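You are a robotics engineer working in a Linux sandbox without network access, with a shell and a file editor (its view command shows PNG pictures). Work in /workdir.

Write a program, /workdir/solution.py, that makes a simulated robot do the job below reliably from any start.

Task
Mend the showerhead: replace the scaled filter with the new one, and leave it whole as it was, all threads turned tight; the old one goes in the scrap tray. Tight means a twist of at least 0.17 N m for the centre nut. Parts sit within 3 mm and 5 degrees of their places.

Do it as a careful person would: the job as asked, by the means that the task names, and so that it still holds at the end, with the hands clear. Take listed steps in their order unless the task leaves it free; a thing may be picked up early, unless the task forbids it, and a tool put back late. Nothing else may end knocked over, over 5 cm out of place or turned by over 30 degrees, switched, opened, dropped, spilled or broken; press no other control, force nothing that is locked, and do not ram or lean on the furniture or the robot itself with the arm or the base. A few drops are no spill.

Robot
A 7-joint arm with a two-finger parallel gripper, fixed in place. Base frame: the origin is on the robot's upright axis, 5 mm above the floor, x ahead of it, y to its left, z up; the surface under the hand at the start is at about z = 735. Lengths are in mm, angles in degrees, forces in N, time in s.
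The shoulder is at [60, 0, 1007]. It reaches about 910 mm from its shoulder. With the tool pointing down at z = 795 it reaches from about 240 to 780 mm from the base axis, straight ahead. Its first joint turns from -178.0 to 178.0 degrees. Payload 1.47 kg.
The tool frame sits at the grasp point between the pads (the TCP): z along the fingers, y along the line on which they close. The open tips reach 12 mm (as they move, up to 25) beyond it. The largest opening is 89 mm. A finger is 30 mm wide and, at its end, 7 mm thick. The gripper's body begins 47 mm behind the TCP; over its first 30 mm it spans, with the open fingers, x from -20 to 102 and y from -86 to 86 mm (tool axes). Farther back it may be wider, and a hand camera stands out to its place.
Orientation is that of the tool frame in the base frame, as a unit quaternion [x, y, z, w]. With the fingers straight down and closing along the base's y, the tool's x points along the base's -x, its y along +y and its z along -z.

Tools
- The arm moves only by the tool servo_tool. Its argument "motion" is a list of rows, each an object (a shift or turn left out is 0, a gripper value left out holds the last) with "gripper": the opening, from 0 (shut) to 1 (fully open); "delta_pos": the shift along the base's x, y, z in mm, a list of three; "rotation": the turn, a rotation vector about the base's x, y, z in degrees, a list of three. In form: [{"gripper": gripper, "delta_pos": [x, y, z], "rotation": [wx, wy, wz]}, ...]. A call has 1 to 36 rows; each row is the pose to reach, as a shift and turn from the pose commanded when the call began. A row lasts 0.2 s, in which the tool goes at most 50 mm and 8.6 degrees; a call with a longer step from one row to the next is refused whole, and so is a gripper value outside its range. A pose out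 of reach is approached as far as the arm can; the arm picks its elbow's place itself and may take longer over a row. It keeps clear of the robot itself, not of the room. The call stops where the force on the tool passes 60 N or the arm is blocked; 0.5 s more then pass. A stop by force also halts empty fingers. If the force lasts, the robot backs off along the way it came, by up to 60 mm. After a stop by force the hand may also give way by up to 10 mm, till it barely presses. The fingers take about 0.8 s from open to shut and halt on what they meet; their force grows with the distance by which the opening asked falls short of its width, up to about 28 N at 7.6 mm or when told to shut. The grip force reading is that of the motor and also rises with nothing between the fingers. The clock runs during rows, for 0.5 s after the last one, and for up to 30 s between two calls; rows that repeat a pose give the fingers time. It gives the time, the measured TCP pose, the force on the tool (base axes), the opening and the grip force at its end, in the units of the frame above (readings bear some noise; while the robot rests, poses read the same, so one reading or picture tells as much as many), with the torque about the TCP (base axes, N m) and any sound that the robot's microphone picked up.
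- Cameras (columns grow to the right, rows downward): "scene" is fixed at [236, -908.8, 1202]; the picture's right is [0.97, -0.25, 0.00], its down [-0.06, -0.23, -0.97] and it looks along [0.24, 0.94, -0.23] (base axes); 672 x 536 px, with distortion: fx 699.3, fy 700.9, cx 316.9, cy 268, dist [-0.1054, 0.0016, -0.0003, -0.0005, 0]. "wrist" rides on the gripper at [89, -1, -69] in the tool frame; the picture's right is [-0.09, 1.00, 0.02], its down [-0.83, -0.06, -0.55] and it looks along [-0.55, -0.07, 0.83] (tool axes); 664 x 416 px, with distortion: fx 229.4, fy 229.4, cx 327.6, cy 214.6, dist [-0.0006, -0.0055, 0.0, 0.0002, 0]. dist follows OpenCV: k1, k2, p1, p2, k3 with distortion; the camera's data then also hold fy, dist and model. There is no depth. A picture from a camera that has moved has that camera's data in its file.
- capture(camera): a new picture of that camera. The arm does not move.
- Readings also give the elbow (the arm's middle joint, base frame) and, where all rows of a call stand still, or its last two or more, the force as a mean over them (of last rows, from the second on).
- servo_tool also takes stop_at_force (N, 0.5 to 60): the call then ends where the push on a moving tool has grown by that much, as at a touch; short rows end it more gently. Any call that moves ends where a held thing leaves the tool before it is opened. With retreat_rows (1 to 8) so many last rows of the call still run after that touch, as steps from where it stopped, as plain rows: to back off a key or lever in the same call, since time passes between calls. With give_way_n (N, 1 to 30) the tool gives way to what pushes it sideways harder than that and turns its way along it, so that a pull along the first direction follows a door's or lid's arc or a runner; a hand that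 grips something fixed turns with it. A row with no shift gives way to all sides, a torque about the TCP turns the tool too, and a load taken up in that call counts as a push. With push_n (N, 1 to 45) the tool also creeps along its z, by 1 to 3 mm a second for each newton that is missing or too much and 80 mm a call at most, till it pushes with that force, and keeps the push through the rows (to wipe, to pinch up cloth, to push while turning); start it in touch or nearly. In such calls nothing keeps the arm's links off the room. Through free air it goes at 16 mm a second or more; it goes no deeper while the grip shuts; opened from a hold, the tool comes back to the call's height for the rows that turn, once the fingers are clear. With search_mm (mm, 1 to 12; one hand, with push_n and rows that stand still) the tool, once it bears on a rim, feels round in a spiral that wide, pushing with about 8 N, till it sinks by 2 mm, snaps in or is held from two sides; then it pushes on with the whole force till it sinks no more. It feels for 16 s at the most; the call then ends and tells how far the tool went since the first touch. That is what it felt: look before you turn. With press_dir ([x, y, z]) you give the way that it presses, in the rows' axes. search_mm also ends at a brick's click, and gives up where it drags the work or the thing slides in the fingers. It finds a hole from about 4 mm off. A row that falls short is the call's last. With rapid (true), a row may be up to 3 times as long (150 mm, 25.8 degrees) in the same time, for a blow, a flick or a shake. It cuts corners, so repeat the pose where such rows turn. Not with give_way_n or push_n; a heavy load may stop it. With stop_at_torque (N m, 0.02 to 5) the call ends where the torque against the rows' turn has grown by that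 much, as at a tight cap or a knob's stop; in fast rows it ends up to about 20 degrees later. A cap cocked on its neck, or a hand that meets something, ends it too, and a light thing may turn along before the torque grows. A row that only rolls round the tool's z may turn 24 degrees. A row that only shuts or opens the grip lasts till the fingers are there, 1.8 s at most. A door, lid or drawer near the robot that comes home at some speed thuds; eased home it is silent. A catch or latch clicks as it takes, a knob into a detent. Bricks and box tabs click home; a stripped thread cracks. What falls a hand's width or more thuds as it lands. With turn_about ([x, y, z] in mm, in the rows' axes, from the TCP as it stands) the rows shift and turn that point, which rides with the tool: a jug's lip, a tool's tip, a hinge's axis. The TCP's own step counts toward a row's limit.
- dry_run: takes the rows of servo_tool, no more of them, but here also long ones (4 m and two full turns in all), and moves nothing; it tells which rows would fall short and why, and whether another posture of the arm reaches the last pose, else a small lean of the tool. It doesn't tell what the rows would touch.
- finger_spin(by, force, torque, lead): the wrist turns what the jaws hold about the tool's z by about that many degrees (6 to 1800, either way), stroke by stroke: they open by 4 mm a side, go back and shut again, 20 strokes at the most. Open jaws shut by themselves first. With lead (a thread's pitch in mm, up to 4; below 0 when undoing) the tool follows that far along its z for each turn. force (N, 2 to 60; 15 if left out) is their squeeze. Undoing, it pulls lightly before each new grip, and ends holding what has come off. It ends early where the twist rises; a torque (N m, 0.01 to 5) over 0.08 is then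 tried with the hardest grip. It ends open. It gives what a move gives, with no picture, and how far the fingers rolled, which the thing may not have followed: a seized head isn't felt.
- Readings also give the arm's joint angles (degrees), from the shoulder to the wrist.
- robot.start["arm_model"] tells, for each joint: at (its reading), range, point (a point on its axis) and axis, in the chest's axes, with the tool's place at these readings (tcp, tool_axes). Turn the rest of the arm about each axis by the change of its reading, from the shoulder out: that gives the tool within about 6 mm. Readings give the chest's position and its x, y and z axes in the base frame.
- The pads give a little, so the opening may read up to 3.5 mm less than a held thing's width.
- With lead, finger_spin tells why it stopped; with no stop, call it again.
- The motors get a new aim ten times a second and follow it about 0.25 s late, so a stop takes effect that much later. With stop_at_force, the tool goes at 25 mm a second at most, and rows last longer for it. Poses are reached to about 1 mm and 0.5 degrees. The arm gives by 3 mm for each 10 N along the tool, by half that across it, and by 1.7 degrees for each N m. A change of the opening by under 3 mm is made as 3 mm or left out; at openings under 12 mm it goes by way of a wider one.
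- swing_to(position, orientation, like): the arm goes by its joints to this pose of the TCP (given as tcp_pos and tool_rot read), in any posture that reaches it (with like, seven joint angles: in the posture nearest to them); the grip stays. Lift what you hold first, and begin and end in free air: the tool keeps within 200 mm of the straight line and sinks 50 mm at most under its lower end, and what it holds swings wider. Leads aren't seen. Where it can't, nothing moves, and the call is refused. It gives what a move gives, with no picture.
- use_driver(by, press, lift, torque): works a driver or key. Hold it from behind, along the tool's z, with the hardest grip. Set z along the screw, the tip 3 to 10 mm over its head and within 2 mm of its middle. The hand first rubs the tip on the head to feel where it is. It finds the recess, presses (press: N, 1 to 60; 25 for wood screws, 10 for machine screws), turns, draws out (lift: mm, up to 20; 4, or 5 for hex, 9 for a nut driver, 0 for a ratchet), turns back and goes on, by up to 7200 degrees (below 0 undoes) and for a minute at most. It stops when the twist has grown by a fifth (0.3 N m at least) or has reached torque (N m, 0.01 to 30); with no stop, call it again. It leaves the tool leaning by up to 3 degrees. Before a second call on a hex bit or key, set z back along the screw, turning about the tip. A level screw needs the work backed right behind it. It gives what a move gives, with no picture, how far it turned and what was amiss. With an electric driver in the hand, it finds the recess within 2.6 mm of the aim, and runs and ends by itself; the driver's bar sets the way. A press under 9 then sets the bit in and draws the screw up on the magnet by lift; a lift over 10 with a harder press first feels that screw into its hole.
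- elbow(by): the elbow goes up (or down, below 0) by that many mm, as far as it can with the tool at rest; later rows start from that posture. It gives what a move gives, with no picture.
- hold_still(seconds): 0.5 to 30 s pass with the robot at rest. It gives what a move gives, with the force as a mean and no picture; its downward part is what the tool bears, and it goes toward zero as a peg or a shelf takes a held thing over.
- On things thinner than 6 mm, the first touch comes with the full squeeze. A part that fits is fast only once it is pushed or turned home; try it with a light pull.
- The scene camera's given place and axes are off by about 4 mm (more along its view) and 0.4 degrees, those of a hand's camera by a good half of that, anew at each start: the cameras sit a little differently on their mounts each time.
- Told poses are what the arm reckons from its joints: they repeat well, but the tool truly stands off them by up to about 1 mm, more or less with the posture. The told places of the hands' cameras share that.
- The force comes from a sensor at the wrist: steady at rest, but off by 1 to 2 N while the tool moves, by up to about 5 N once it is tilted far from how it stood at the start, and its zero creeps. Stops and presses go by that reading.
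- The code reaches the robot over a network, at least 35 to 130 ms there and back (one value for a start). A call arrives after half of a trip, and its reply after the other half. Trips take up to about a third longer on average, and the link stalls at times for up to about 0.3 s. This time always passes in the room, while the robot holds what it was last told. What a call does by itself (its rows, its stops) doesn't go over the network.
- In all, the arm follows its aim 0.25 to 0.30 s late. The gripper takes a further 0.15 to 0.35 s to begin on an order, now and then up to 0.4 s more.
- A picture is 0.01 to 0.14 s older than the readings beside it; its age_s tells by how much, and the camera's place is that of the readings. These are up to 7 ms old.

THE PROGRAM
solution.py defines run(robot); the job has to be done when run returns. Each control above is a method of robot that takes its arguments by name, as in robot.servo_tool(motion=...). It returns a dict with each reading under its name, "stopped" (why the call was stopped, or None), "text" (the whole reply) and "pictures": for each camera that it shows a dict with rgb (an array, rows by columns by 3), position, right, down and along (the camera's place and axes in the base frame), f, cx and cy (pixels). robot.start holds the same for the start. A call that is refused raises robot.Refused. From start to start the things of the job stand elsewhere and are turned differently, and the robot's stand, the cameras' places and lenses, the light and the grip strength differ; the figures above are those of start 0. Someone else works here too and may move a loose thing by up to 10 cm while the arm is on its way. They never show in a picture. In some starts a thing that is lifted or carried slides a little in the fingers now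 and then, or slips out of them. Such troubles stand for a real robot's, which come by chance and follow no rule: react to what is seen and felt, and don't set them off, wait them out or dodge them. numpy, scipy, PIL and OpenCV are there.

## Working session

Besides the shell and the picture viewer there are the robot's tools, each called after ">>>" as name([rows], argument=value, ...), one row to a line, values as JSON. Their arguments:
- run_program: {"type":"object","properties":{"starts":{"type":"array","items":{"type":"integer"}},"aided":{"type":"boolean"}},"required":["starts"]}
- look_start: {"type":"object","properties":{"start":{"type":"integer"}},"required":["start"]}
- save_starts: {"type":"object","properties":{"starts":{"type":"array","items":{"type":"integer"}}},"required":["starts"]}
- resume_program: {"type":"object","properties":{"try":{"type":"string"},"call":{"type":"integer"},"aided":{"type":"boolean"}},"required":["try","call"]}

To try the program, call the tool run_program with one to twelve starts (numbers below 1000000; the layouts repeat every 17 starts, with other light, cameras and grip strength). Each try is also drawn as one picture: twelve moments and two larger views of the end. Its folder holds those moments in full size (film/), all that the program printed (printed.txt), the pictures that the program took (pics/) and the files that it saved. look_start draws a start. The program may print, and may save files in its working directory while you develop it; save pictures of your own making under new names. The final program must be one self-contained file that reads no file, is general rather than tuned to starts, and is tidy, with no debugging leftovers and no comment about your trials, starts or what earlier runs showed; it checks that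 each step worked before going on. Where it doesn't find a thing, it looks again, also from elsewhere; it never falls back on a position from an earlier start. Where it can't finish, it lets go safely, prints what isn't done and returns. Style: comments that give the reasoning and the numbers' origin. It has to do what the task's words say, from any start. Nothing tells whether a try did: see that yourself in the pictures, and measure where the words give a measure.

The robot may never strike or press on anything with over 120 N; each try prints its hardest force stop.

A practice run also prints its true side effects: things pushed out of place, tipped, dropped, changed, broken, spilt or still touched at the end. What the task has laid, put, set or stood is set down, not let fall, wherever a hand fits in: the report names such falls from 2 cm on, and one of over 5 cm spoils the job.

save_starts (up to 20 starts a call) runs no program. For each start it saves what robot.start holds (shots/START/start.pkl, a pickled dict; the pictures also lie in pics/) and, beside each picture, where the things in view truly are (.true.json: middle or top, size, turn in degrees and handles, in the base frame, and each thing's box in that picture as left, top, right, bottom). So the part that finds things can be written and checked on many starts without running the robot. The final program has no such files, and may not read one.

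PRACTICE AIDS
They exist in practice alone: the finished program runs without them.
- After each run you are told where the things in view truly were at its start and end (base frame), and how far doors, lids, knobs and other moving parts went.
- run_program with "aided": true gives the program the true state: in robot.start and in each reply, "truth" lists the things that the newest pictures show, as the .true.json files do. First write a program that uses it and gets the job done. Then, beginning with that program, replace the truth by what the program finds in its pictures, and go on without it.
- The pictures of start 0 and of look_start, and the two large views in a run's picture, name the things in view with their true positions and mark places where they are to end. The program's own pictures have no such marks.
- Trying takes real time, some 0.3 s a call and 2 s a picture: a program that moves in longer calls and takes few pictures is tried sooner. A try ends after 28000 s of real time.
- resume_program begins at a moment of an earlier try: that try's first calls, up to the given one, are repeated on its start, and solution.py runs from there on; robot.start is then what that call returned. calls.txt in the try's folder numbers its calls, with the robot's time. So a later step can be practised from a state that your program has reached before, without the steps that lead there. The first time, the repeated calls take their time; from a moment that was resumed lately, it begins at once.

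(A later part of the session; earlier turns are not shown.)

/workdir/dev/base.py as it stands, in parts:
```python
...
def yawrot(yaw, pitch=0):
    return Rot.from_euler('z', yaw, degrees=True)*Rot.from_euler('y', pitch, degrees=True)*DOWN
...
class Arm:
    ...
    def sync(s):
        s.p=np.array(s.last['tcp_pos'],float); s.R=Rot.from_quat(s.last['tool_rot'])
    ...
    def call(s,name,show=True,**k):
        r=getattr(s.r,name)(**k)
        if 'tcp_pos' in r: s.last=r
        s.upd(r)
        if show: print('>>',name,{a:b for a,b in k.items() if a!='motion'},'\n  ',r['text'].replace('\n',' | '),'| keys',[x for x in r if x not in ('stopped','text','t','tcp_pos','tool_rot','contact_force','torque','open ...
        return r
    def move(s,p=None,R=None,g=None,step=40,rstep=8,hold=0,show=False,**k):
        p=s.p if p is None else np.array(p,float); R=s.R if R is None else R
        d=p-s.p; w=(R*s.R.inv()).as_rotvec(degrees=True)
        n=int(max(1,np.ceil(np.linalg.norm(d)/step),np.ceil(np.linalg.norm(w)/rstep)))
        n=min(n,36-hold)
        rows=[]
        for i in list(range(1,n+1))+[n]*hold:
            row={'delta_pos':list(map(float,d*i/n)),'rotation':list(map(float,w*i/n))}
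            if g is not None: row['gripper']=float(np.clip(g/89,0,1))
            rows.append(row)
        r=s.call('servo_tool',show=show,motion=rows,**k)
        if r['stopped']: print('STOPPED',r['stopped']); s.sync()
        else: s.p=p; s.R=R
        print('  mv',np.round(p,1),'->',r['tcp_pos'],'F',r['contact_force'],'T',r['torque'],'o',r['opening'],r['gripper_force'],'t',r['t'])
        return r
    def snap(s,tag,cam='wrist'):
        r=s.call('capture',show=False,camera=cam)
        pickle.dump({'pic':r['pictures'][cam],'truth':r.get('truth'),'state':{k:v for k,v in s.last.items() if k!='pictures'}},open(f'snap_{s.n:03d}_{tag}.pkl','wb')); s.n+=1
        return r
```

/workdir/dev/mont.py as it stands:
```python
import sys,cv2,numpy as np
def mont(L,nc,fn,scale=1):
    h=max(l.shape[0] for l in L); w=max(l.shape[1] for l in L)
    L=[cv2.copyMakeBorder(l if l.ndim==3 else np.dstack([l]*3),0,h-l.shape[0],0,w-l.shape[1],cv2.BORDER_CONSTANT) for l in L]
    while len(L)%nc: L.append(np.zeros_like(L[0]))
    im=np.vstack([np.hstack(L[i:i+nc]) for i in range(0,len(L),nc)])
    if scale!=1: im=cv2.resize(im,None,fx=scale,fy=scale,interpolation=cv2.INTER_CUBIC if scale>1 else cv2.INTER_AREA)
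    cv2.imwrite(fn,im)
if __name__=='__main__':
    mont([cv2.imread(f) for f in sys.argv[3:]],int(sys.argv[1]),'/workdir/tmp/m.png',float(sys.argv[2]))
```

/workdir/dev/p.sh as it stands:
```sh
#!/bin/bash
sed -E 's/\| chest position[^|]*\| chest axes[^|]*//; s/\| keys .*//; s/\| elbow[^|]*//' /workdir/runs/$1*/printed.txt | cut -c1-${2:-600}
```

View /workdir/tmp/m.png

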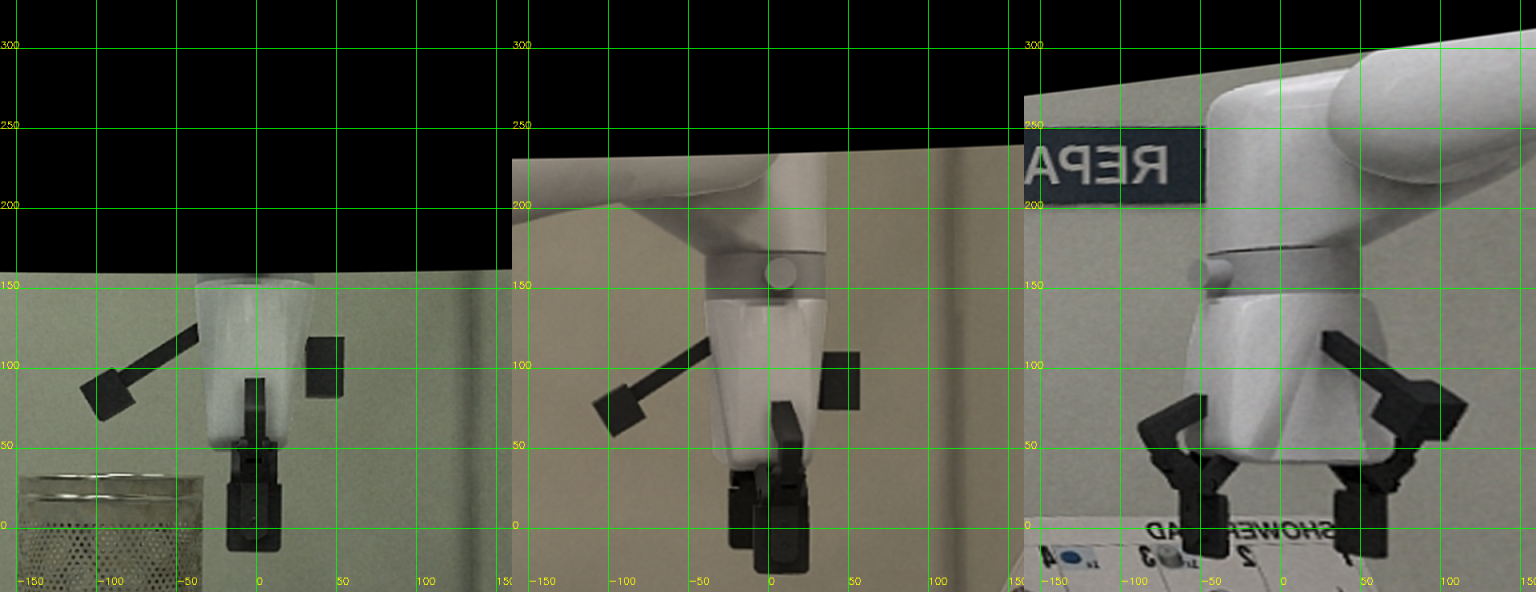

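>>> save_starts(starts=[17,18,19,20,21,22,23,24,25,26,27,28,29,30,31,32,33,34,35,36])

```text
shots/17: start.pkl, pics/000_scene.true.json, pics/000_wrist.true.json
shots/18: start.pkl, pics/000_scene.true.json, pics/000_wrist.true.json
shots/19: start.pkl, pics/000_scene.true.json, pics/000_wrist.true.json
shots/20: start.pkl, pics/000_scene.true.json, pics/000_wrist.true.json
shots/21: start.pkl, pics/000_scene.true.json, pics/000_wrist.true.json
shots/22: start.pkl, pics/000_scene.true.json, pics/000_wrist.true.json
shots/23: start.pkl, pics/000_scene.true.json, pics/000_wrist.true.json
shots/24: start.pkl, pics/000_scene.true.json, pics/000_wrist.true.json
shots/25: start.pkl, pics/000_scene.true.json, pics/000_wrist.true.json
shots/26: start.pkl, pics/000_scene.true.json, pics/000_wrist.true.json
shots/27: start.pkl, pics/000_scene.true.json, pics/000_wrist.true.json
shots/28: start.pkl, pics/000_scene.true.json, pics/000_wrist.true.json
shots/29: start.pkl, pics/000_scene.true.json, pics/000_wrist.true.json
shots/30: start.pkl, pics/000_scene.true.json, pics/000_wrist.true.json
shots/31: start.pkl, pics/000_scene.true.json, pics/000_wrist.true.json
shots/32: start.pkl, pics/000_scene.true.json, pics/000_wrist.true.json
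shots/33: start.pkl, pics/000_scene.true.json, pics/000_wrist.true.json
shots/34: start.pkl, pics/000_scene.true.json, pics/000_wrist.true.json
shots/35: start.pkl, pics/000_scene.true.json, pics/000_wrist.true.json
shots/36: start.pkl, pics/000_scene.true.json, pics/000_wrist.true.json
```

```bash
cd /workdir
python3 - <<'E'
import json,pickle,numpy as np
for i in range(17,37):
    s=pickle.load(open(f'/workdir/shots/{i}/start.pkl','rb'))
    t=json.load(open(f'/workdir/shots/{i}/pics/000_scene.true.json'))['things']
    print(i,np.round(s['tcp_pos']).astype(int).tolist(),'; '.join(f"{th['name'][:9]} {[int(x) for x in th.get('centre',th.get('top'))]} {int(th['yaw']) if th['name']=='spray face' else ''}{'TILT' if th.get('tilt') else ''}{th['size'][0] if th['name']=='spray face' else ''}{th['foot_top_z'][0] if th['name']=='filter' else ''}" for th in t if th['name'] not in('scrap tray','centre nut')))
E
```

```text
17 [373, 138, 1042] filter [464, 285, 749] 735.0; spray fac [568, 317, 800] -8057.0; scrap [733, 103, 739] ; brown bot [438, 124, 796] ; tumbler [531, -9, 781] 
18 [110, 448, 1052] filter [507, 559, 764] 750.0; spray fac [539, 398, 815] -8958.0; scrap [662, 137, 754] ; toilet ro [400, 253, 799] 
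19 [443, -1, 1094] filter [478, 154, 759] 745.0; spray fac [599, 147, 808] -9855.0; scrap [711, -109, 749] ; shower ge [424, -30, 838] 
20 [193, 305, 1034] filter [489, 339, 750] 737.0; spray fac [579, 278, 798] -9754.0; scrap [684, 15, 741] ; brown bot [358, 264, 798] ; shower ge [444, 2, 830] 
21 [426, 60, 1107] filter [631, 300, 755] 741.0; spray fac [526, 32, 805] -9057.0; scrap [648, -238, 745] ; tumbler [376, 158, 787] 
22 [177, 333, 1030] filter [491, 596, 761] 747.0; spray fac [541, 388, 812] -7558.0; scrap [746, 150, 751] ; shower ge [371, 377, 839] 
23 [532, -35, 1038] filter [687, -298, 748] 735.0; spray fac [508, -358, 798] -13957.0; scrap [407, -648, 739] ; spray bot [306, -321, 870] 
24 [395, 332, 1044] filter [476, 479, 752] 739.0; spray fac [581, 363, 799] -8254.0; scrap [739, 118, 743] 
25 [418, -200, 1018] filter [490, 219, 748] 735.0; spray fac [593, 90, 797] -9355.0; scrap [705, -170, 739] ; toilet ro [730, -421, 784] 
26 [440, 143, 1027] filter [332, 577, 748] 734.0; spray fac [471, 471, 798] -7757.0; scrap [670, 242, 738] ; spray bot [354, 296, 869] 
27 [215, 386, 1117] filter [695, 262, 749] 735.0; spray fac [579, 270, 799] -9256.0; scrap [683, 21, 739] ; toilet ro [368, 173, 784] 
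28 [312, 345, 1056] filter [674, 330, 758] 745.0; spray fac [632, 222, 807] -10155.0; scrap [709, -65, 749] 
29 [14, -432, 1095] filter [638, -349, 757] 744.0; spray fac [389, -452, 806] -12056.0; scrap [528, -495, 748] ; tumbler [281, -311, 790] 
30 [434, 47, 1106] filter [587, 349, 750] 737.0; spray fac [535, 221, 797] -7554.0; scrap [743, -14, 740] ; toilet ro [473, -78, 786] 
31 [191, 317, 1113] filter [459, 130, 748] 734.0; spray fac [607, 269, 798] -9957.0; scrap [745, 273, 738] ; tumbler [419, 346, 780] 
32 [349, 305, 1101] filter [558, 357, 754] 741.0; spray fac [533, 244, 803] -9156.0; scrap [664, -25, 745] ; junior sh [387, 241, 843] ; tumbler [437, 459, 787] 
33 [391, -20, 1059] filter [596, 446, 758] 745.0; spray fac [507, 442, 805] -7954.0; scrap [667, 220, 749] ; perforate [340, 342, 925] 
34 [198, 484, 1054] filter [464, 285, 749] 735.0; spray fac [568, 317, 800] -8057.0; scrap [733, 103, 739] ; toilet ro [501, 501, 784] 
35 [391, -27, 1079] filter [507, 559, 764] 750.0; spray fac [539, 398, 815] -8958.0; scrap [662, 137, 754] ; cream cle [434, 17, 857] 
36 [435, -210, 1020] filter [478, 154, 759] 745.0; spray fac [599, 147, 808] -9855.0; scrap [711, -109, 749] ; tumbler [495, -128, 791] 
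```

```bash
cd /workdir && python3 dev/mont.py 3 0.8 shots/33/pics/000_scene.png shots/26/pics/000_scene.png shots/23/pics/000_scene.png shots/33/pics/000_wrist.png shots/26/pics/000_wrist.png shots/23/pics/000_wrist.png; cp -r shots/33 tmp/s33; cp -r shots/0 tmp/s0
cat > dev/e3.py <<'E'
def run(robot):
    print([(t['name'],t.get('centre')) for t in robot.start['truth']][4:], robot.start['pictures']['scene']['position'])
E
cp dev/e3.py solution.py
```

```text
(no output)
```

View /workdir/tmp/m.png

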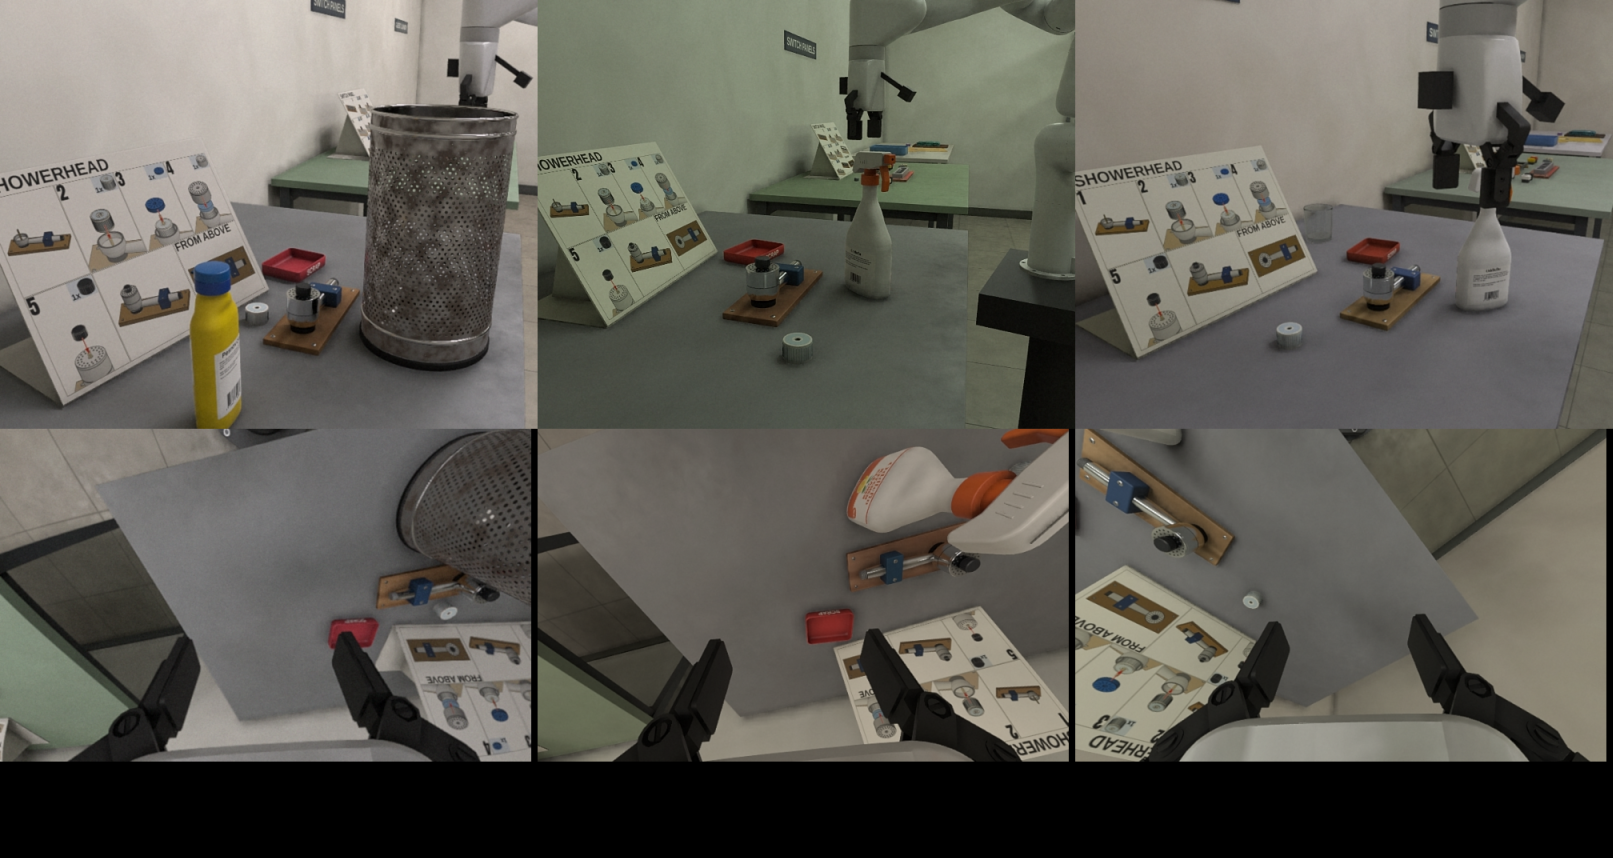

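>>> run_program(starts=[33,26], aided=true)

```text
start 33: the program ran to its end; ended at 0 s after 0 calls; force stops 0; side effects: none; picture: runs/005_start33/film.png
truly, at the start (base frame, mm): filter middle [596.0, 446.0, 758.0], turned 101.0 degrees; spray face middle [507.0, 442.0, 805.0], turned -79.0 degrees; centre nut middle [507.0, 442.0, 825.0], turned -79.0 degrees; scrap top [667.0, 220.0, 749.0], turned -88.0 degrees; toilet roll middle [487.0, 143.0, 794.0], turned 0.0 degrees; emptied perforated bin middle [323.0, 379.0, 925.0], turned 40.0 degrees
truly, at the end (base frame, mm): filter middle [596.0, 446.0, 758.0], turned 101.0 degrees; spray face middle [507.0, 442.0, 805.0], turned -79.0 degrees; centre nut middle [507.0, 442.0, 825.0], turned -79.0 degrees; scrap top [667.0, 220.0, 749.0], turned -88.0 degrees; toilet roll middle [487.0, 143.0, 794.0], turned 0.0 degrees; emptied perforated bin middle [323.0, 379.0, 925.0], turned 40.0 degrees
[('toilet roll', [487.0, 143.0, 794.0]), ('emptied perforated bin', [323.0, 379.0, 925.0])] [ 122.4 1054.9 1298.8]

start 26: the program ran to its end; ended at 0 s after 0 calls; force stops 0; side effects: none; picture: runs/005_start26/film.png
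truly, at the start (base frame, mm): filter middle [332.0, 577.0, 748.0], turned -81.0 degrees; spray face middle [471.0, 471.0, 798.0], turned -77.0 degrees; centre nut middle [471.0, 471.0, 822.0], turned -6.0 degrees; scrap top [670.0, 242.0, 738.0], turned -86.0 degrees; spray bottle middle [354.0, 296.0, 869.0], turned -26.0 degrees; scrap tray middle [670.0, 242.0, 746.0], turned -86.0 degrees
truly, at the end (base frame, mm): filter middle [332.0, 577.0, 748.0], turned -81.0 degrees; spray face middle [471.0, 471.0, 798.0], turned -77.0 degrees; centre nut middle [471.0, 471.0, 822.0], turned -6.0 degrees; scrap top [670.0, 242.0, 738.0], turned -86.0 degrees; spray bottle middle [354.0, 296.0, 869.0], turned -26.0 degrees; scrap tray middle [670.0, 242.0, 746.0], turned -86.0 degrees
[('spray bottle', [354.0, 296.0, 869.0]), ('scrap tray', [670.0, 242.0, 746.0])] [  -7.3 1093.8 1078.3]
```

```bash
cd /workdir && cat >> dev/base.py <<'E'
import builtins
_LOG=open('log.txt','w')
def print(*a): builtins.print(*a,file=_LOG,flush=True)
PARTS=('filter','spray face','centre nut','spreader disc','scaled filter')
def tr(a,*names,tag='t'):
    a.snap(tag)
    for n,t in a.truth.items():
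        if n in (names or PARTS): print('     T',n,t.get('centre'),t['yaw'],t.get('tilt'),t.get('foot_top_z'))
E
sed -i 's/printed.txt/log.txt/' dev/p.sh
sed -i "s/'t',r\['t'\])/'t',r['t'],'j',np.round(r['joint angles']).astype(int).tolist())/" dev/base.py
cat > dev/e4.py <<'E'
def run(robot):
    a=Arm(robot)
    nut=a.truth['centre nut']; c=np.array(nut['centre'][:2]); T=a.truth['filter']['foot_top_z'][0]
    az=np.degrees(np.arctan2(c[1],c[0]-60))
    # j7 = az - yaw - 180
    y0=az-180+90
    r=a.call('swing_to',position=[c[0],c[1],1050],orientation=yawrot(y0).as_quat().tolist(),like=[az,10,0,90,0,80,-90]); a.sync(); a.R=Rot.from_quat(r['tool_rot'])
    a.move([*c,1050],yawrot(y0)); a.snap('hi')
    for dy in (0,-90,-180):
        a.move([*c,950],yawrot(y0+dy)); a.snap('cal')
    for dy in (-180,-90,0):
        a.move([*c,870],yawrot(y0+dy)); a.snap('cal')
    z=nut['foot_top_z'][0]+25+2.5
    a.move([*c,870],yawrot(y0-90),rstep=20);a.move([*c,870],yawrot(y0-170),rstep=20)
    a.move([*c,z],g=36)
    for i in range(18):
        a.move(g=0)
        a.move(R=yawrot(y0),rstep=20)
        z+=170/360
        r=a.move([*c,z+3],hold=2)
        tr(a,'centre nut')
        if r['contact_force'][2]>-1.5: break
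        a.move([*c,z])
        a.move(g=36)
        a.move(R=yawrot(y0-170),rstep=20)
    a.move(a.p+[0,0,20]); tr(a)
E
cat dev/base.py dev/e4.py > solution.py
```

```text
(no output)
```

>>> run_program(starts=[10], aided=true)

```text
start 10: the program ran to its end; ended at 169 s after 129 calls; force stops 0; side effects: sh nut is still touched; picture: runs/006_start10/film.png
truly, at the start (base frame, mm): filter middle [695.0, 262.0, 749.0], turned 77.0 degrees; spray face middle [579.0, 270.0, 799.0], turned -92.0 degrees; centre nut middle [579.0, 270.0, 820.0], turned -92.0 degrees; scrap top [683.0, 21.0, 739.0], turned -105.0 degrees; toilet roll middle [368.0, 173.0, 784.0], turned 86.0 degrees
truly, at the end (base frame, mm): filter middle [695.0, 262.0, 749.0], turned 77.0 degrees; spray face middle [579.0, 270.0, 799.0], turned -92.0 degrees; centre nut middle [580.0, 269.0, 850.0], turned 114.0 degrees; scrap top [683.0, 21.0, 739.0], turned -105.0 degrees; toilet roll middle [368.0, 173.0, 784.0], turned 86.0 degrees; scrap tray middle [683.0, 21.0, 747.0], turned -105.0 degrees; leaflet middle [908.0, 258.0, 868.0], turned -91.0 degrees
```

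```bash
cd /workdir && ls runs; dev/p.sh 00[6-9] 330 | awk 'NR<40 || NR>92'
```

```text
002_start0
003_start0
005_start26
005_start33
006_start10
>> swing_to {'position': [np.float64(579.0), np.float64(270.0), 1050], 'orientation': [0.5188862168499523, 0.8548433154462544, 0.0, 0.0], 'like': [np.float64(27.484858519613), 10, 0, 90, 0, 80, -90]} 
   t: 1.9 | tcp_pos: [579.2, 269.5, 1050.8] | tool_rot: [0.518, 0.855, 0.002, 0.001] | contact_force: [-0.4, 0.1, 0.3] | torque: [-0.01, -0.05, 0.0] | opening: 88.8 | gripper_force: 0.2 | joint angles: [26.7, 22.2, 1.0, 74.2, -0.4, 83.5, -89.9] 
  mv [ 579.  270. 1050.] -> [578.9, 270.7, 1049.2] F [-0.2, 0.1, -0.1] T [0.0, -0.02, 0.0] o 88.8 0.1 t 2.7 j [27, 22, 1, 74, 0, 84, -90]
  mv [579. 270. 950.] -> [578.7, 270.6, 949.4] F [0.0, 0.1, 0.5] T [0.0, 0.01, 0.0] o 88.8 0.0 t 3.9 j [26, 23, 2, 89, -1, 68, -90]
  mv [579. 270. 950.] -> [578.7, 270.5, 949.0] F [-0.3, 0.2, -0.3] T [-0.02, -0.04, 0.0] o 88.8 0.1 t 7.0 j [35, 23, -10, 90, 5, 68, -3]
  mv [579. 270. 950.] -> [579.1, 270.0, 949.0] F [-0.1, 0.1, -0.3] T [-0.02, -0.02, 0.01] o 88.8 0.1 t 10.0 j [47, 24, -24, 90, 11, 68, 83]
  mv [579. 270. 870.] -> [579.1, 270.8, 869.6] F [0.1, 0.1, 0.1] T [0.0, 0.01, 0.01] o 88.8 0.1 t 11.3 j [46, 29, -22, 96, 13, 57, 82]
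  mv [579. 270. 870.] -> [579.0, 270.5, 869.1] F [-0.3, -0.1, -0.5] T [0.02, -0.04, 0.0] o 88.8 0.1 t 14.3 j [32, 28, -6, 96, 3, 56, -2]
  mv [579. 270. 870.] -> [579.2, 271.0, 869.7] F [0.0, 0.1, 0.1] T [0.01, -0.02, 0.01] o 88.8 0.1 t 17.4 j [21, 28, 8, 96, -4, 56, -87]
  mv [579. 270. 870.] -> [578.9, 271.0, 869.4] F [-0.3, 0.3, -0.3] T [-0.04, -0.03, 0.0] o 88.8 0.0 t 19.1 j [32, 28, -6, 96, 4, 56, -2]
  mv [579. 270. 870.] -> [578.7, 269.5, 869.4] F [-0.1, 0.3, 0.0] T [-0.03, -0.02, 0.0] o 88.8 0.0 t 20.4 j [44, 29, -20, 97, 12, 56, 73]
  mv [579.  270.  840.5] -> [578.7, 270.4, 839.4] F [-0.2, 0.3, -0.2] T [-0.04, -0.03, 0.0] o 36.5 0.1 t 21.7 j [44, 31, -20, 98, 13, 52, 72]
  mv [579.  270.  840.5] -> [578.8, 270.4, 839.5] F [-2.4, -0.6, 1.4] T [0.05, -0.28, 0.02] o 24.8 28.2 t 23.1 j [44, 31, -20, 98, 13, 53, 72]
  mv [579.  270.  840.5] -> [578.6, 271.8, 839.9] F [1.6, 2.7, -0.2] T [0.04, 0.28, -0.01] o 24.8 28.1 t 25.5 j [19, 31, 11, 97, -6, 53, -86]
  mv [579. 270. 844.] -> [578.5, 271.9, 839.9] F [4.1, 4.1, -4.6] T [0.0, 0.28, 0.04] o 24.8 28.0 t 26.7 j [19, 31, 11, 97, -6, 54, -86]
     T centre nut [579.0, 270.0, 820.0] 78.0 0 [813.0, 828.0]
  mv [579. 270. 841.] -> [578.5, 271.9, 839.9] F [1.8, 2.9, -0.1] T [-0.03, 0.32, 0.03] o 24.8 27.5 t 27.5 j [19, 31, 11, 97, -6, 54, -86]
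  mv [579. 270. 841.] -> [579.0, 270.6, 840.0] F [0.0, 0.0, -0.2] T [0.0, 0.01, 0.0] o 35.9 0.2 t 28.7 j [19, 30, 10, 98, -7, 53, -86]
  mv [579. 270. 841.] -> [578.7, 270.8, 840.5] F [-0.1, 0.1, -0.1] T [-0.01, -0.01, 0.0] o 35.9 0.2 t 31.1 j [44, 31, -20, 98, 13, 53, 72]
  mv [579. 270. 841.] -> [578.5, 270.9, 840.3] F [-0.5, 0.0, -0.4] T [0.0, -0.08, 0.01] o 24.8 28.4 t 32.3 j [44, 31, -20, 98, 13, 52, 72]
  mv [579. 270. 841.] -> [578.7, 271.6, 840.7] F [0.2, 2.4, -0.4] T [-0.06, 0.08, 0.0] o 24.8 27.4 t 34.7 j [19, 31, 11, 97, -7, 54, -86]
  mv [579.  270.  844.4] -> [578.7, 271.6, 840.7] F [3.7, 4.1, -5.3] T [-0.02, 0.13, 0.03] o 24.8 27.9 t 35.9 j [19, 31, 11, 97, -6, 54, -86]
     T centre nut [579.0, 270.0, 821.0] -112.0 0 [814.0, 828.0]
  mv [579.  270.  841.4] -> [578.7, 271.6, 840.7] F [0.9, 2.9, -0.2] T [-0.05, 0.17, 0.02] o 24.8 28.5 t 36.7 j [19, 31, 11, 97, -6, 54, -86]
  mv [579.  270.  841.4] -> [578.8, 270.4, 840.5] F [-0.2, 0.1, -0.4] T [-0.01, -0.01, 0.0] o 35.9 0.2 t 37.9 j [19, 30, 10, 98, -7, 53, -86]
  mv [579.  270.  841.4] -> [578.4, 270.5, 840.4] F [0.0, 0.1, -0.4] T [0.01, 0.0, -0.01] o 35.9 0.1 t 40.4 j [45, 31, -20, 98, 13, 53, 72]
  mv [579.  270.  841.4] -> [578.9, 270.7, 840.4] F [0.4, 0.2, -0.1] T [0.0, 0.02, 0.0] o 25.1 28.0 t 41.5 j [44, 31, -20, 98, 13, 53, 72]
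  mv [579.  270.  841.4] -> [578.3, 271.6, 840.7] F [0.2, 3.0, -0.1] T [0.0, 0.25, 0.01] o 25.1 28.1 t 43.9 j [19, 31, 10, 97, -6, 54, -86]
  mv [579.  270.  844.9] -> [578.3, 271.6, 840.7] F [3.5, 4.6, -4.9] T [-0.08, 0.18, 0.03] o 25.1 28.4 t 45.1 j [19, 31, 10, 97, -6, 54, -86]
     T centre nut [579.0, 270.0, 821.0] 58.0 0 [814.0, 829.0]
  mv [579.  270.  841.9] -> [578.3, 271.7, 840.7] F [0.8, 2.8, -0.2] T [-0.07, 0.26, 0.02] o 25.1 27.5 t 46.0 j [19, 31, 10, 97, -6, 54, -86]
  mv [579.  270.  841.9] -> [578.9, 270.5, 841.0] F [-0.1, 0.1, -0.4] T [0.0, -0.01, 0.0] o 36.5 0.1 t 47.1 j [19, 30, 10, 98, -7, 53, -86]
  mv [579.  270.  841.9] -> [578.8, 271.0, 841.5] F [0.0, 0.1, -0.2] T [-0.01, 0.0, 0.0] o 36.5 0.0 t 49.7 j [45, 31, -20, 98, 13, 53, 72]
  mv [579.  270.  841.9] -> [578.9, 271.0, 841.4] F [0.3, 0.5, -0.3] T [-0.02, -0.01, -0.01] o 24.8 27.8 t 50.9 j [45, 31, -20, 98, 13, 53, 72]
  mv [579.  270.  841.9] -> [578.6, 271.5, 841.9] F [1.2, 3.6, 0.8] T [-0.02, 0.38, -0.03] o 24.8 28.0 t 53.3 j [18, 31, 12, 97, -7, 54, -86]
  mv [579.  270.  845.4] -> [578.6, 271.6, 841.9] F [4.0, 5.0, -4.8] T [-0.04, 0.25, -0.02] o 24.8 28.1 t 54.5 j [18, 31, 12, 97, -8, 54, -85]
     T centre nut [579.0, 270.0, 822.0] -131.0 0 [815.0, 829.0]
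  mv [579.  270.  842.4] -> [578.6, 271.5, 841.9] F [1.6, 3.4, -0.1] T [-0.02, 0.28, -0.03] o 24.8 27.6 t 55.3 j [18, 31, 12, 97, -8, 54, -85]
  mv [579.  270.  842.4] -> [578.8, 270.1, 841.9] F [-0.1, 0.1, -0.1] T [-0.01, -0.01, 0.0] o 35.9 0.0 t 56.5 j [17, 30, 12, 98, -7, 53, -85]
     T centre nut [579.0, 270.0, 826.0] 153.0 0 [818.0, 833.0]
  mv [579.  270.  846.2] -> [578.1, 272.2, 845.3] F [-0.5, 2.5, 0.3] T [0.08, 0.24, 0.0] o 25.1 28.1 t 130.4 j [19, 30, 11, 97, -7, 54, -86]
  mv [579.  270.  846.2] -> [579.4, 270.3, 845.5] F [0.2, -0.1, -0.1] T [0.03, 0.05, 0.0] o 36.5 0.1 t 131.6 j [19, 30, 10, 97, -6, 54, -86]
  mv [579.  270.  846.2] -> [579.6, 270.0, 846.2] F [0.5, -0.6, 0.0] T [0.09, 0.07, 0.01] o 36.5 0.1 t 134.1 j [44, 30, -20, 98, 12, 53, 72]
  mv [579.  270.  846.2] -> [578.9, 270.9, 846.0] F [-1.4, 0.1, 0.6] T [0.03, 0.1, 0.01] o 25.1 28.2 t 135.2 j [44, 30, -19, 98, 12, 54, 72]
  mv [579.  270.  846.2] -> [578.4, 271.5, 846.4] F [-0.2, 2.3, 2.2] T [0.06, 0.27, -0.02] o 25.1 27.7 t 137.6 j [19, 30, 10, 97, -6, 54, -86]
  mv [579.  270.  849.6] -> [578.3, 271.5, 846.3] F [5.3, 5.3, -6.4] T [0.08, 0.21, 0.01] o 25.1 28.3 t 138.8 j [19, 30, 10, 97, -6, 54, -86]
     T centre nut [579.0, 270.0, 826.0] -37.0 0 [819.0, 833.0]
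  mv [579.  270.  846.6] -> [578.3, 271.5, 846.3] F [1.5, 3.4, -0.3] T [0.09, 0.13, 0.0] o 25.1 27.6 t 139.7 j [19, 30, 10, 97, -6, 54, -86]
  mv [579.  270.  846.6] -> [578.4, 271.5, 846.3] F [0.3, -0.3, -0.1] T [0.05, 0.05, 0.0] o 36.5 0.1 t 141.2 j [19, 30, 10, 97, -6, 54, -86]
  mv [579.  270.  846.6] -> [578.8, 270.1, 846.3] F [0.3, -0.2, -0.4] T [0.03, 0.06, 0.0] o 36.5 0.1 t 143.8 j [42, 30, -17, 98, 11, 53, 73]
  mv [579.  270.  846.6] -> [578.9, 270.4, 846.4] F [1.2, 0.3, 0.0] T [0.05, 0.03, 0.0] o 24.3 27.8 t 145.2 j [42, 30, -17, 98, 11, 53, 73]
  mv [579.  270.  846.6] -> [578.3, 271.7, 846.8] F [-0.5, 2.2, 2.0] T [0.01, 0.09, -0.02] o 24.3 27.5 t 147.6 j [17, 30, 12, 97, -7, 54, -85]
  mv [579.  270.  850.1] -> [578.3, 271.7, 846.8] F [2.9, 4.0, -4.9] T [0.08, -0.02, -0.02] o 24.3 27.9 t 148.7 j [17, 30, 12, 97, -7, 54, -85]
     T centre nut [579.0, 270.0, 826.0] 133.0 0 [819.0, 834.0]
  mv [579.  270.  847.1] -> [578.3, 271.7, 846.8] F [0.6, 2.7, 0.4] T [0.06, 0.06, -0.02] o 24.3 28.0 t 149.6 j [17, 30, 12, 97, -7, 54, -85]
  mv [579.  270.  847.1] -> [578.7, 270.3, 846.8] F [0.3, -0.3, 0.0] T [0.06, 0.06, 0.0] o 35.9 0.1 t 150.8 j [17, 30, 12, 97, -7, 54, -85]
  mv [579.  270.  847.1] -> [578.5, 270.4, 846.7] F [0.2, -0.4, 0.1] T [0.06, 0.04, 0.0] o 35.9 0.0 t 153.3 j [42, 30, -18, 98, 11, 53, 73]
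  mv [579.  270.  847.1] -> [578.7, 271.0, 846.9] F [1.5, 0.3, -0.1] T [0.05, 0.11, -0.01] o 25.1 27.7 t 154.7 j [42, 30, -18, 98, 11, 53, 73]
  mv [579.  270.  847.1] -> [578.6, 271.4, 847.3] F [0.8, 2.6, 1.8] T [-0.2, 0.24, -0.02] o 25.1 27.2 t 157.1 j [18, 30, 12, 97, -7, 54, -86]
  mv [579.  270.  850.6] -> [578.6, 271.4, 847.2] F [4.5, 4.5, -4.6] T [-0.11, 0.18, -0.02] o 25.1 27.8 t 158.3 j [17, 30, 12, 97, -7, 54, -86]
     T centre nut [579.0, 270.0, 827.0] -56.0 0 [820.0, 834.0]
  mv [579.  270.  847.6] -> [578.7, 271.4, 847.2] F [2.3, 2.9, 0.4] T [-0.11, 0.4, 0.0] o 25.1 27.5 t 159.2 j [17, 30, 12, 97, -7, 55, -86]
  mv [579.  270.  847.6] -> [578.6, 271.3, 847.1] F [0.6, 0.1, -0.2] T [0.0, 0.1, 0.0] o 35.9 0.2 t 160.8 j [17, 30, 12, 97, -7, 55, -86]
  mv [579.  270.  847.6] -> [579.1, 270.8, 847.6] F [0.6, -0.1, 0.0] T [0.02, 0.1, 0.0] o 35.9 0.0 t 163.2 j [41, 30, -16, 98, 10, 54, 74]
  mv [579.  270.  847.6] -> [578.9, 270.7, 847.7] F [-1.0, -0.8, 0.4] T [-0.02, 0.08, 0.0] o 25.1 28.4 t 164.4 j [41, 30, -16, 98, 10, 54, 74]
  mv [579.  270.  847.6] -> [578.5, 271.2, 847.6] F [-0.1, 2.3, 0.7] T [0.09, 0.05, 0.0] o 25.1 28.1 t 166.8 j [16, 30, 14, 98, -8, 54, -85]
  mv [579.  270.  851.1] -> [578.6, 270.6, 851.1] F [0.4, -0.3, 0.0] T [0.04, 0.07, 0.0] o 25.1 27.8 t 167.9 j [16, 30, 14, 97, -8, 54, -85]
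     T centre nut [580.0, 269.0, 830.0] 114.0 0 [823.0, 838.0]
  mv [579.  270.  871.1] -> [578.6, 270.7, 870.7] F [0.3, -0.1, 0.1] T [0.02, 0.05, -0.01] o 25.1 28.2 t 168.9 j [16, 28, 14, 96, -8, 57, -85]
     T filter [695.0, 262.0, 749.0] 77.0 0 [735.0, 763.0]
     T spray face [579.0, 270.0, 799.0] -92.0 0 [785.0, 813.0]
     T centre nut [580.0, 269.0, 850.0] 114.0 0 [843.0, 857.0]
```

```bash
cd /workdir && cat > dev/e5.py <<'E'
def run(robot):
    a=Arm(robot); c=np.array([579,270.]); T=735
    a.R=yawrot(-62.5)
    a.snap('s','scene'); a.snap('w')
    print([(n,t.get('centre')) for n,t in a.truth.items() if n not in PARTS])
    def park(xy,z):
        a.move([*xy,a.p[2]]); a.move([*xy,z+8]); a.snap('held'); a.move([*xy,z-6],step=1,stop_at_force=3)
        a.move(g=a.last['opening']+12); a.move(a.p+[0,0,50]); a.snap('parked'); a.move([*xy,880],g=89)
    def take(z,w,up):
        a.move([*c,880]); a.snap('see'); a.move([*c,z],g=w+14); a.snap('around'); a.move(g=0); a.move([*c,z+up],step=5); tr(a)
    park([480,400],T+27.5)
    take(813+21.4-15,56,50); park([560,420],T+28+6.4)
    take(800+23.2+1,45,35); park([640,400],T+24.2)
    take(800+23.6-12,41,62); 
    park([683,21],739+27+11.6)
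    a.move([*c,880]); a.snap('empty'); a.move([*c,850]); a.snap('empty'); a.snap('empty','scene');a.move([*c,880])
    f=np.array([695,262.])
    a.move([*f,880]); a.move([*f,820]); a.snap('new'); a.move([*f,763+11.6],g=55); a.move(g=0); a.move([*f,875]); a.move([*c,875]); tr(a)
    for d in ([4,0],[3,0],[2,0],[1,0],[0,0],[-1,0],[-2,0],[-3,0],[-4,0]):
        a.move([*(c+d),872]); r=a.move([*(c+d),852],step=1,stop_at_force=3); tr(a,'filter'); a.move([*(c+d),872],step=5)
E
cat dev/base.py dev/e5.py > solution.py
```

```text
(no output)
```

>>> resume_program(try="runs/006_start10", call=129, aided=true)

```text
start 10: the program ran to its end; ended at 300 s after 105 calls; force stops 0; side effects: sh filter is still touched; picture: runs/007_start10/film.png
truly, at the start (base frame, mm): filter middle [695.0, 262.0, 749.0], turned 77.0 degrees; spray face middle [579.0, 270.0, 799.0], turned -92.0 degrees; centre nut middle [579.0, 270.0, 820.0], turned -92.0 degrees; scrap top [683.0, 21.0, 739.0], turned -105.0 degrees
truly, at the end (base frame, mm): filter middle [575.0, 270.0, 847.0], turned 76.0 degrees; spreader disc middle [641.0, 401.0, 740.0], turned -93.0 degrees; spray face middle [561.0, 420.0, 749.0], turned -93.0 degrees; centre nut middle [481.0, 399.0, 743.0], turned 114.0 degrees; scaled filter middle [682.0, 21.0, 753.0], turned -92.0 degrees; scrap top [683.0, 21.0, 739.0], turned -105.0 degrees; scrap tray middle [683.0, 21.0, 747.0], turned -105.0 degrees; leaflet middle [908.0, 258.0, 868.0], turned -91.0 degrees
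```

```bash
cd /workdir && ls runs | tail -1; dev/p.sh 007 200 | sed -E 's/ t [0-9.]+ j .*//; s/STOPPED stopped in (row [0-9]+).*/STOP \1/; s/ T \[[^]]*\]//' | awk '/STOP/{print; getline; print; next} /^     T/{print;next} NR==1{print} /852/{print}'; ls runs/007*/*.pkl | xargs -n1 basename | tr '\n' ' '
```

```text
007_start10
[('scrap', None), ('scrap tray', [683.0, 21.0, 747.0]), ('leaflet', [908.0, 258.0, 868.0])]
STOP row 11
  mv [480.  400.  756.5] -> [479.8, 399.9, 762.9] F [0.4, -0.4, 0.3] o 25.1 28.5
     T filter [695.0, 262.0, 749.0] 77.0 0 [735.0, 763.0]
     T spray face [580.0, 271.0, 849.0] -93.0 0 [835.0, 863.0]
     T centre nut [481.0, 399.0, 743.0] 114.0 0 [735.0, 750.0]
     T spreader disc [579.0, 270.0, 804.0] -93.0 0 [800.0, 808.0]
     T scaled filter [579.0, 270.0, 786.0] -93.0 0 [772.0, 800.0]
STOP row 11
  mv [560.  420.  763.4] -> [560.4, 419.5, 769.9] F [0.2, -0.2, 0.8] o 55.9 27.9
     T filter [695.0, 262.0, 749.0] 77.0 0 [735.0, 763.0]
     T spray face [561.0, 420.0, 749.0] -93.0 0 [735.0, 763.0]
     T centre nut [481.0, 399.0, 743.0] 114.0 0 [735.0, 750.0]
     T spreader disc [579.0, 270.0, 839.0] -93.0 0 [834.0, 843.0]
     T scaled filter [579.0, 270.0, 786.0] -93.0 0 [772.0, 800.0]
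STOP row 12
  mv [640.  400.  753.2] -> [640.5, 401.0, 760.4] F [0.4, -0.1, 0.5] o 44.8 28.1
     T filter [695.0, 262.0, 749.0] 77.0 0 [735.0, 763.0]
     T spray face [561.0, 420.0, 749.0] -93.0 0 [735.0, 763.0]
     T centre nut [481.0, 399.0, 743.0] 114.0 0 [735.0, 750.0]
     T spreader disc [641.0, 401.0, 740.0] -93.0 0 [735.0, 744.0]
     T scaled filter [578.0, 270.0, 848.0] -92.0 0 [834.0, 862.0]
STOP row 10
  mv [683.   21.  771.6] -> [682.5, 20.4, 777.6] F [0.9, -0.2, 0.2] o 40.8 27.9
     T filter [579.0, 269.0, 850.0] 76.0 0 [836.0, 863.0]
     T spray face [561.0, 420.0, 749.0] -93.0 0 [735.0, 763.0]
     T centre nut [481.0, 399.0, 743.0] 114.0 0 [735.0, 750.0]
     T spreader disc [641.0, 401.0, 740.0] -93.0 0 [735.0, 744.0]
     T scaled filter [682.0, 21.0, 753.0] -92.0 0 [739.0, 766.0]
STOP row 15
  mv [583. 270. 852.] -> [582.9, 270.5, 860.3] F [0.4, 0.3, 0.4] o 40.0 28.3
     T filter [583.0, 271.0, 835.0] 76.0 0 [821.0, 848.0]
STOP row 15
  mv [582. 270. 852.] -> [582.5, 270.0, 860.3] F [0.7, 0.0, 0.8] o 40.0 28.0
     T filter [582.0, 270.0, 835.0] 76.0 0 [821.0, 848.0]
  mv [581. 270. 852.] -> [580.2, 269.5, 851.9] F [0.7, -0.1, -0.4] o 40.0 27.4
     T filter [580.0, 270.0, 826.0] 76.0 0 [813.0, 840.0]
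  mv [580. 270. 852.] -> [579.4, 269.1, 851.4] F [0.9, 0.2, -0.3] o 40.0 28.1
     T filter [579.0, 269.0, 826.0] 76.0 0 [812.0, 840.0]
  mv [579. 270. 852.] -> [578.6, 269.5, 852.1] F [0.5, -0.1, -0.1] o 40.0 27.9
     T filter [579.0, 270.0, 827.0] 76.0 0 [813.0, 840.0]
  mv [578. 270. 852.] -> [578.1, 270.0, 851.8] F [1.7, 0.5, -0.3] o 40.0 27.8
     T filter [578.0, 270.0, 826.0] 76.0 0 [813.0, 840.0]
STOP row 17
  mv [577. 270. 852.] -> [577.0, 269.5, 859.4] F [1.8, 0.0, 1.4] o 40.0 28.1
     T filter [577.0, 270.0, 834.0] 76.0 0 [820.0, 848.0]
STOP row 15
  mv [576. 270. 852.] -> [575.6, 270.3, 860.6] F [0.4, -0.1, 0.3] o 40.0 28.3
     T filter [576.0, 271.0, 835.0] 76.0 0 [821.0, 848.0]
STOP row 15
  mv [575. 270. 852.] -> [575.2, 269.9, 860.3] F [0.4, -0.4, 0.5] o 40.0 27.8
     T filter [575.0, 270.0, 835.0] 76.0 0 [821.0, 848.0]
snap_000_s.pkl snap_001_w.pkl snap_002_held.pkl snap_003_parked.pkl snap_004_see.pkl snap_005_around.pkl snap_006_t.pkl snap_007_held.pkl snap_008_parked.pkl snap_009_see.pkl snap_010_around.pkl snap_011_t.pkl snap_012_held.pkl snap_013_parked.pkl snap_014_see.pkl snap_015_around.pkl snap_016_t.pkl snap_017_held.pkl snap_018_parked.pkl snap_019_empty.pkl snap_020_empty.pkl snap_021_empty.pkl snap_022_new.pkl snap_023_t.pkl snap_024_t.pkl snap_025_t.pkl snap_026_t.pkl snap_027_t.pkl snap_028_t.pkl snap_029_t.pkl snap_030_t.pkl snap_031_t.pkl snap_032_t.pkl 
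```

```bash
cd /workdir && cat > dev/ms.py <<'E'
import sys,glob,pickle; sys.path.insert(0,'/workdir/dev')
from mont import *
run=sys.argv[1]; L=[]
for n in sys.argv[4:]:
    d=pickle.load(open(glob.glob(f'/workdir/runs/{run}*/snap_{int(n):03d}*')[0],'rb')); L.append(d['pic']['rgb'][110:330,210:450,::-1])
mont(L,int(sys.argv[2]),'/workdir/tmp/m.png',float(sys.argv[3]))
E
python3 dev/ms.py 007 4 1.8 8 11 13 14 16 18 19 20 22 23 25 29
cat > dev/e6.py <<'E'
def run(robot):
    a=Arm(robot); c=np.array([579,270.]); T=735; y0=-62.5
    a.R=yawrot(y0)
    def seat(z):
        a.move([*c,z+6],step=5,stop_at_force=4); a.move([*c,z-4],step=1,stop_at_force=4); a.move(g=a.last['opening']+12); a.move([*c,880],g=None); a.move(g=89); tr(a)
    def probe(name,z,ds):
        for d in ds:
            a.move([c[0]+d,c[1],z+5]); a.move(); r=a.move([c[0]+d,c[1],z-5],step=.5,stop_at_force=3); print('PROBE',d,r['tcp_pos'],r['contact_force'],bool(r['stopped'])); tr(a,name); a.move([c[0]+d,c[1],z+5],step=5)
    def pick(xy,z,w):
        a.move([*xy,880]); a.move([*xy,z],g=w+14); a.move(g=0); a.move([*xy,880]); a.move([*c,880])
    a.move([*c,872]); seat(800+11.6)
    pick([640.6,400.8],760,45); probe('spreader disc',821+25,[-3,-2,2,3,0]); seat(825)
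    pick([561,420],769.4,56); a.move([*c,865]); a.move([*c,840],step=5,stop_at_force=3); probe('spray face',821+10,[-3,-2,2,3,0]); seat(819.4)
    a.move(R=yawrot(y0)); pick([480.8,399.2],762.5,25); probe('centre nut',821+26,[-3,-2,2,3,-1,1,0])
    r=a.move([*c,840],step=.5,stop_at_force=3)
    for i in range(3):
        a.move(R=yawrot(y0-170),rstep=20,push_n=3,stop_at_torque=.2,show=True); tr(a,'centre nut'); a.p[2]=a.last['tcp_pos'][2]
        a.move(g=36); tr(a,'centre nut'); a.move(R=yawrot(y0),rstep=20); a.move(g=0)
E
cat dev/base.py dev/e6.py > solution.py; tail -1 runs/007*/calls.txt
```

```text
234 299.8 s servo_tool
```

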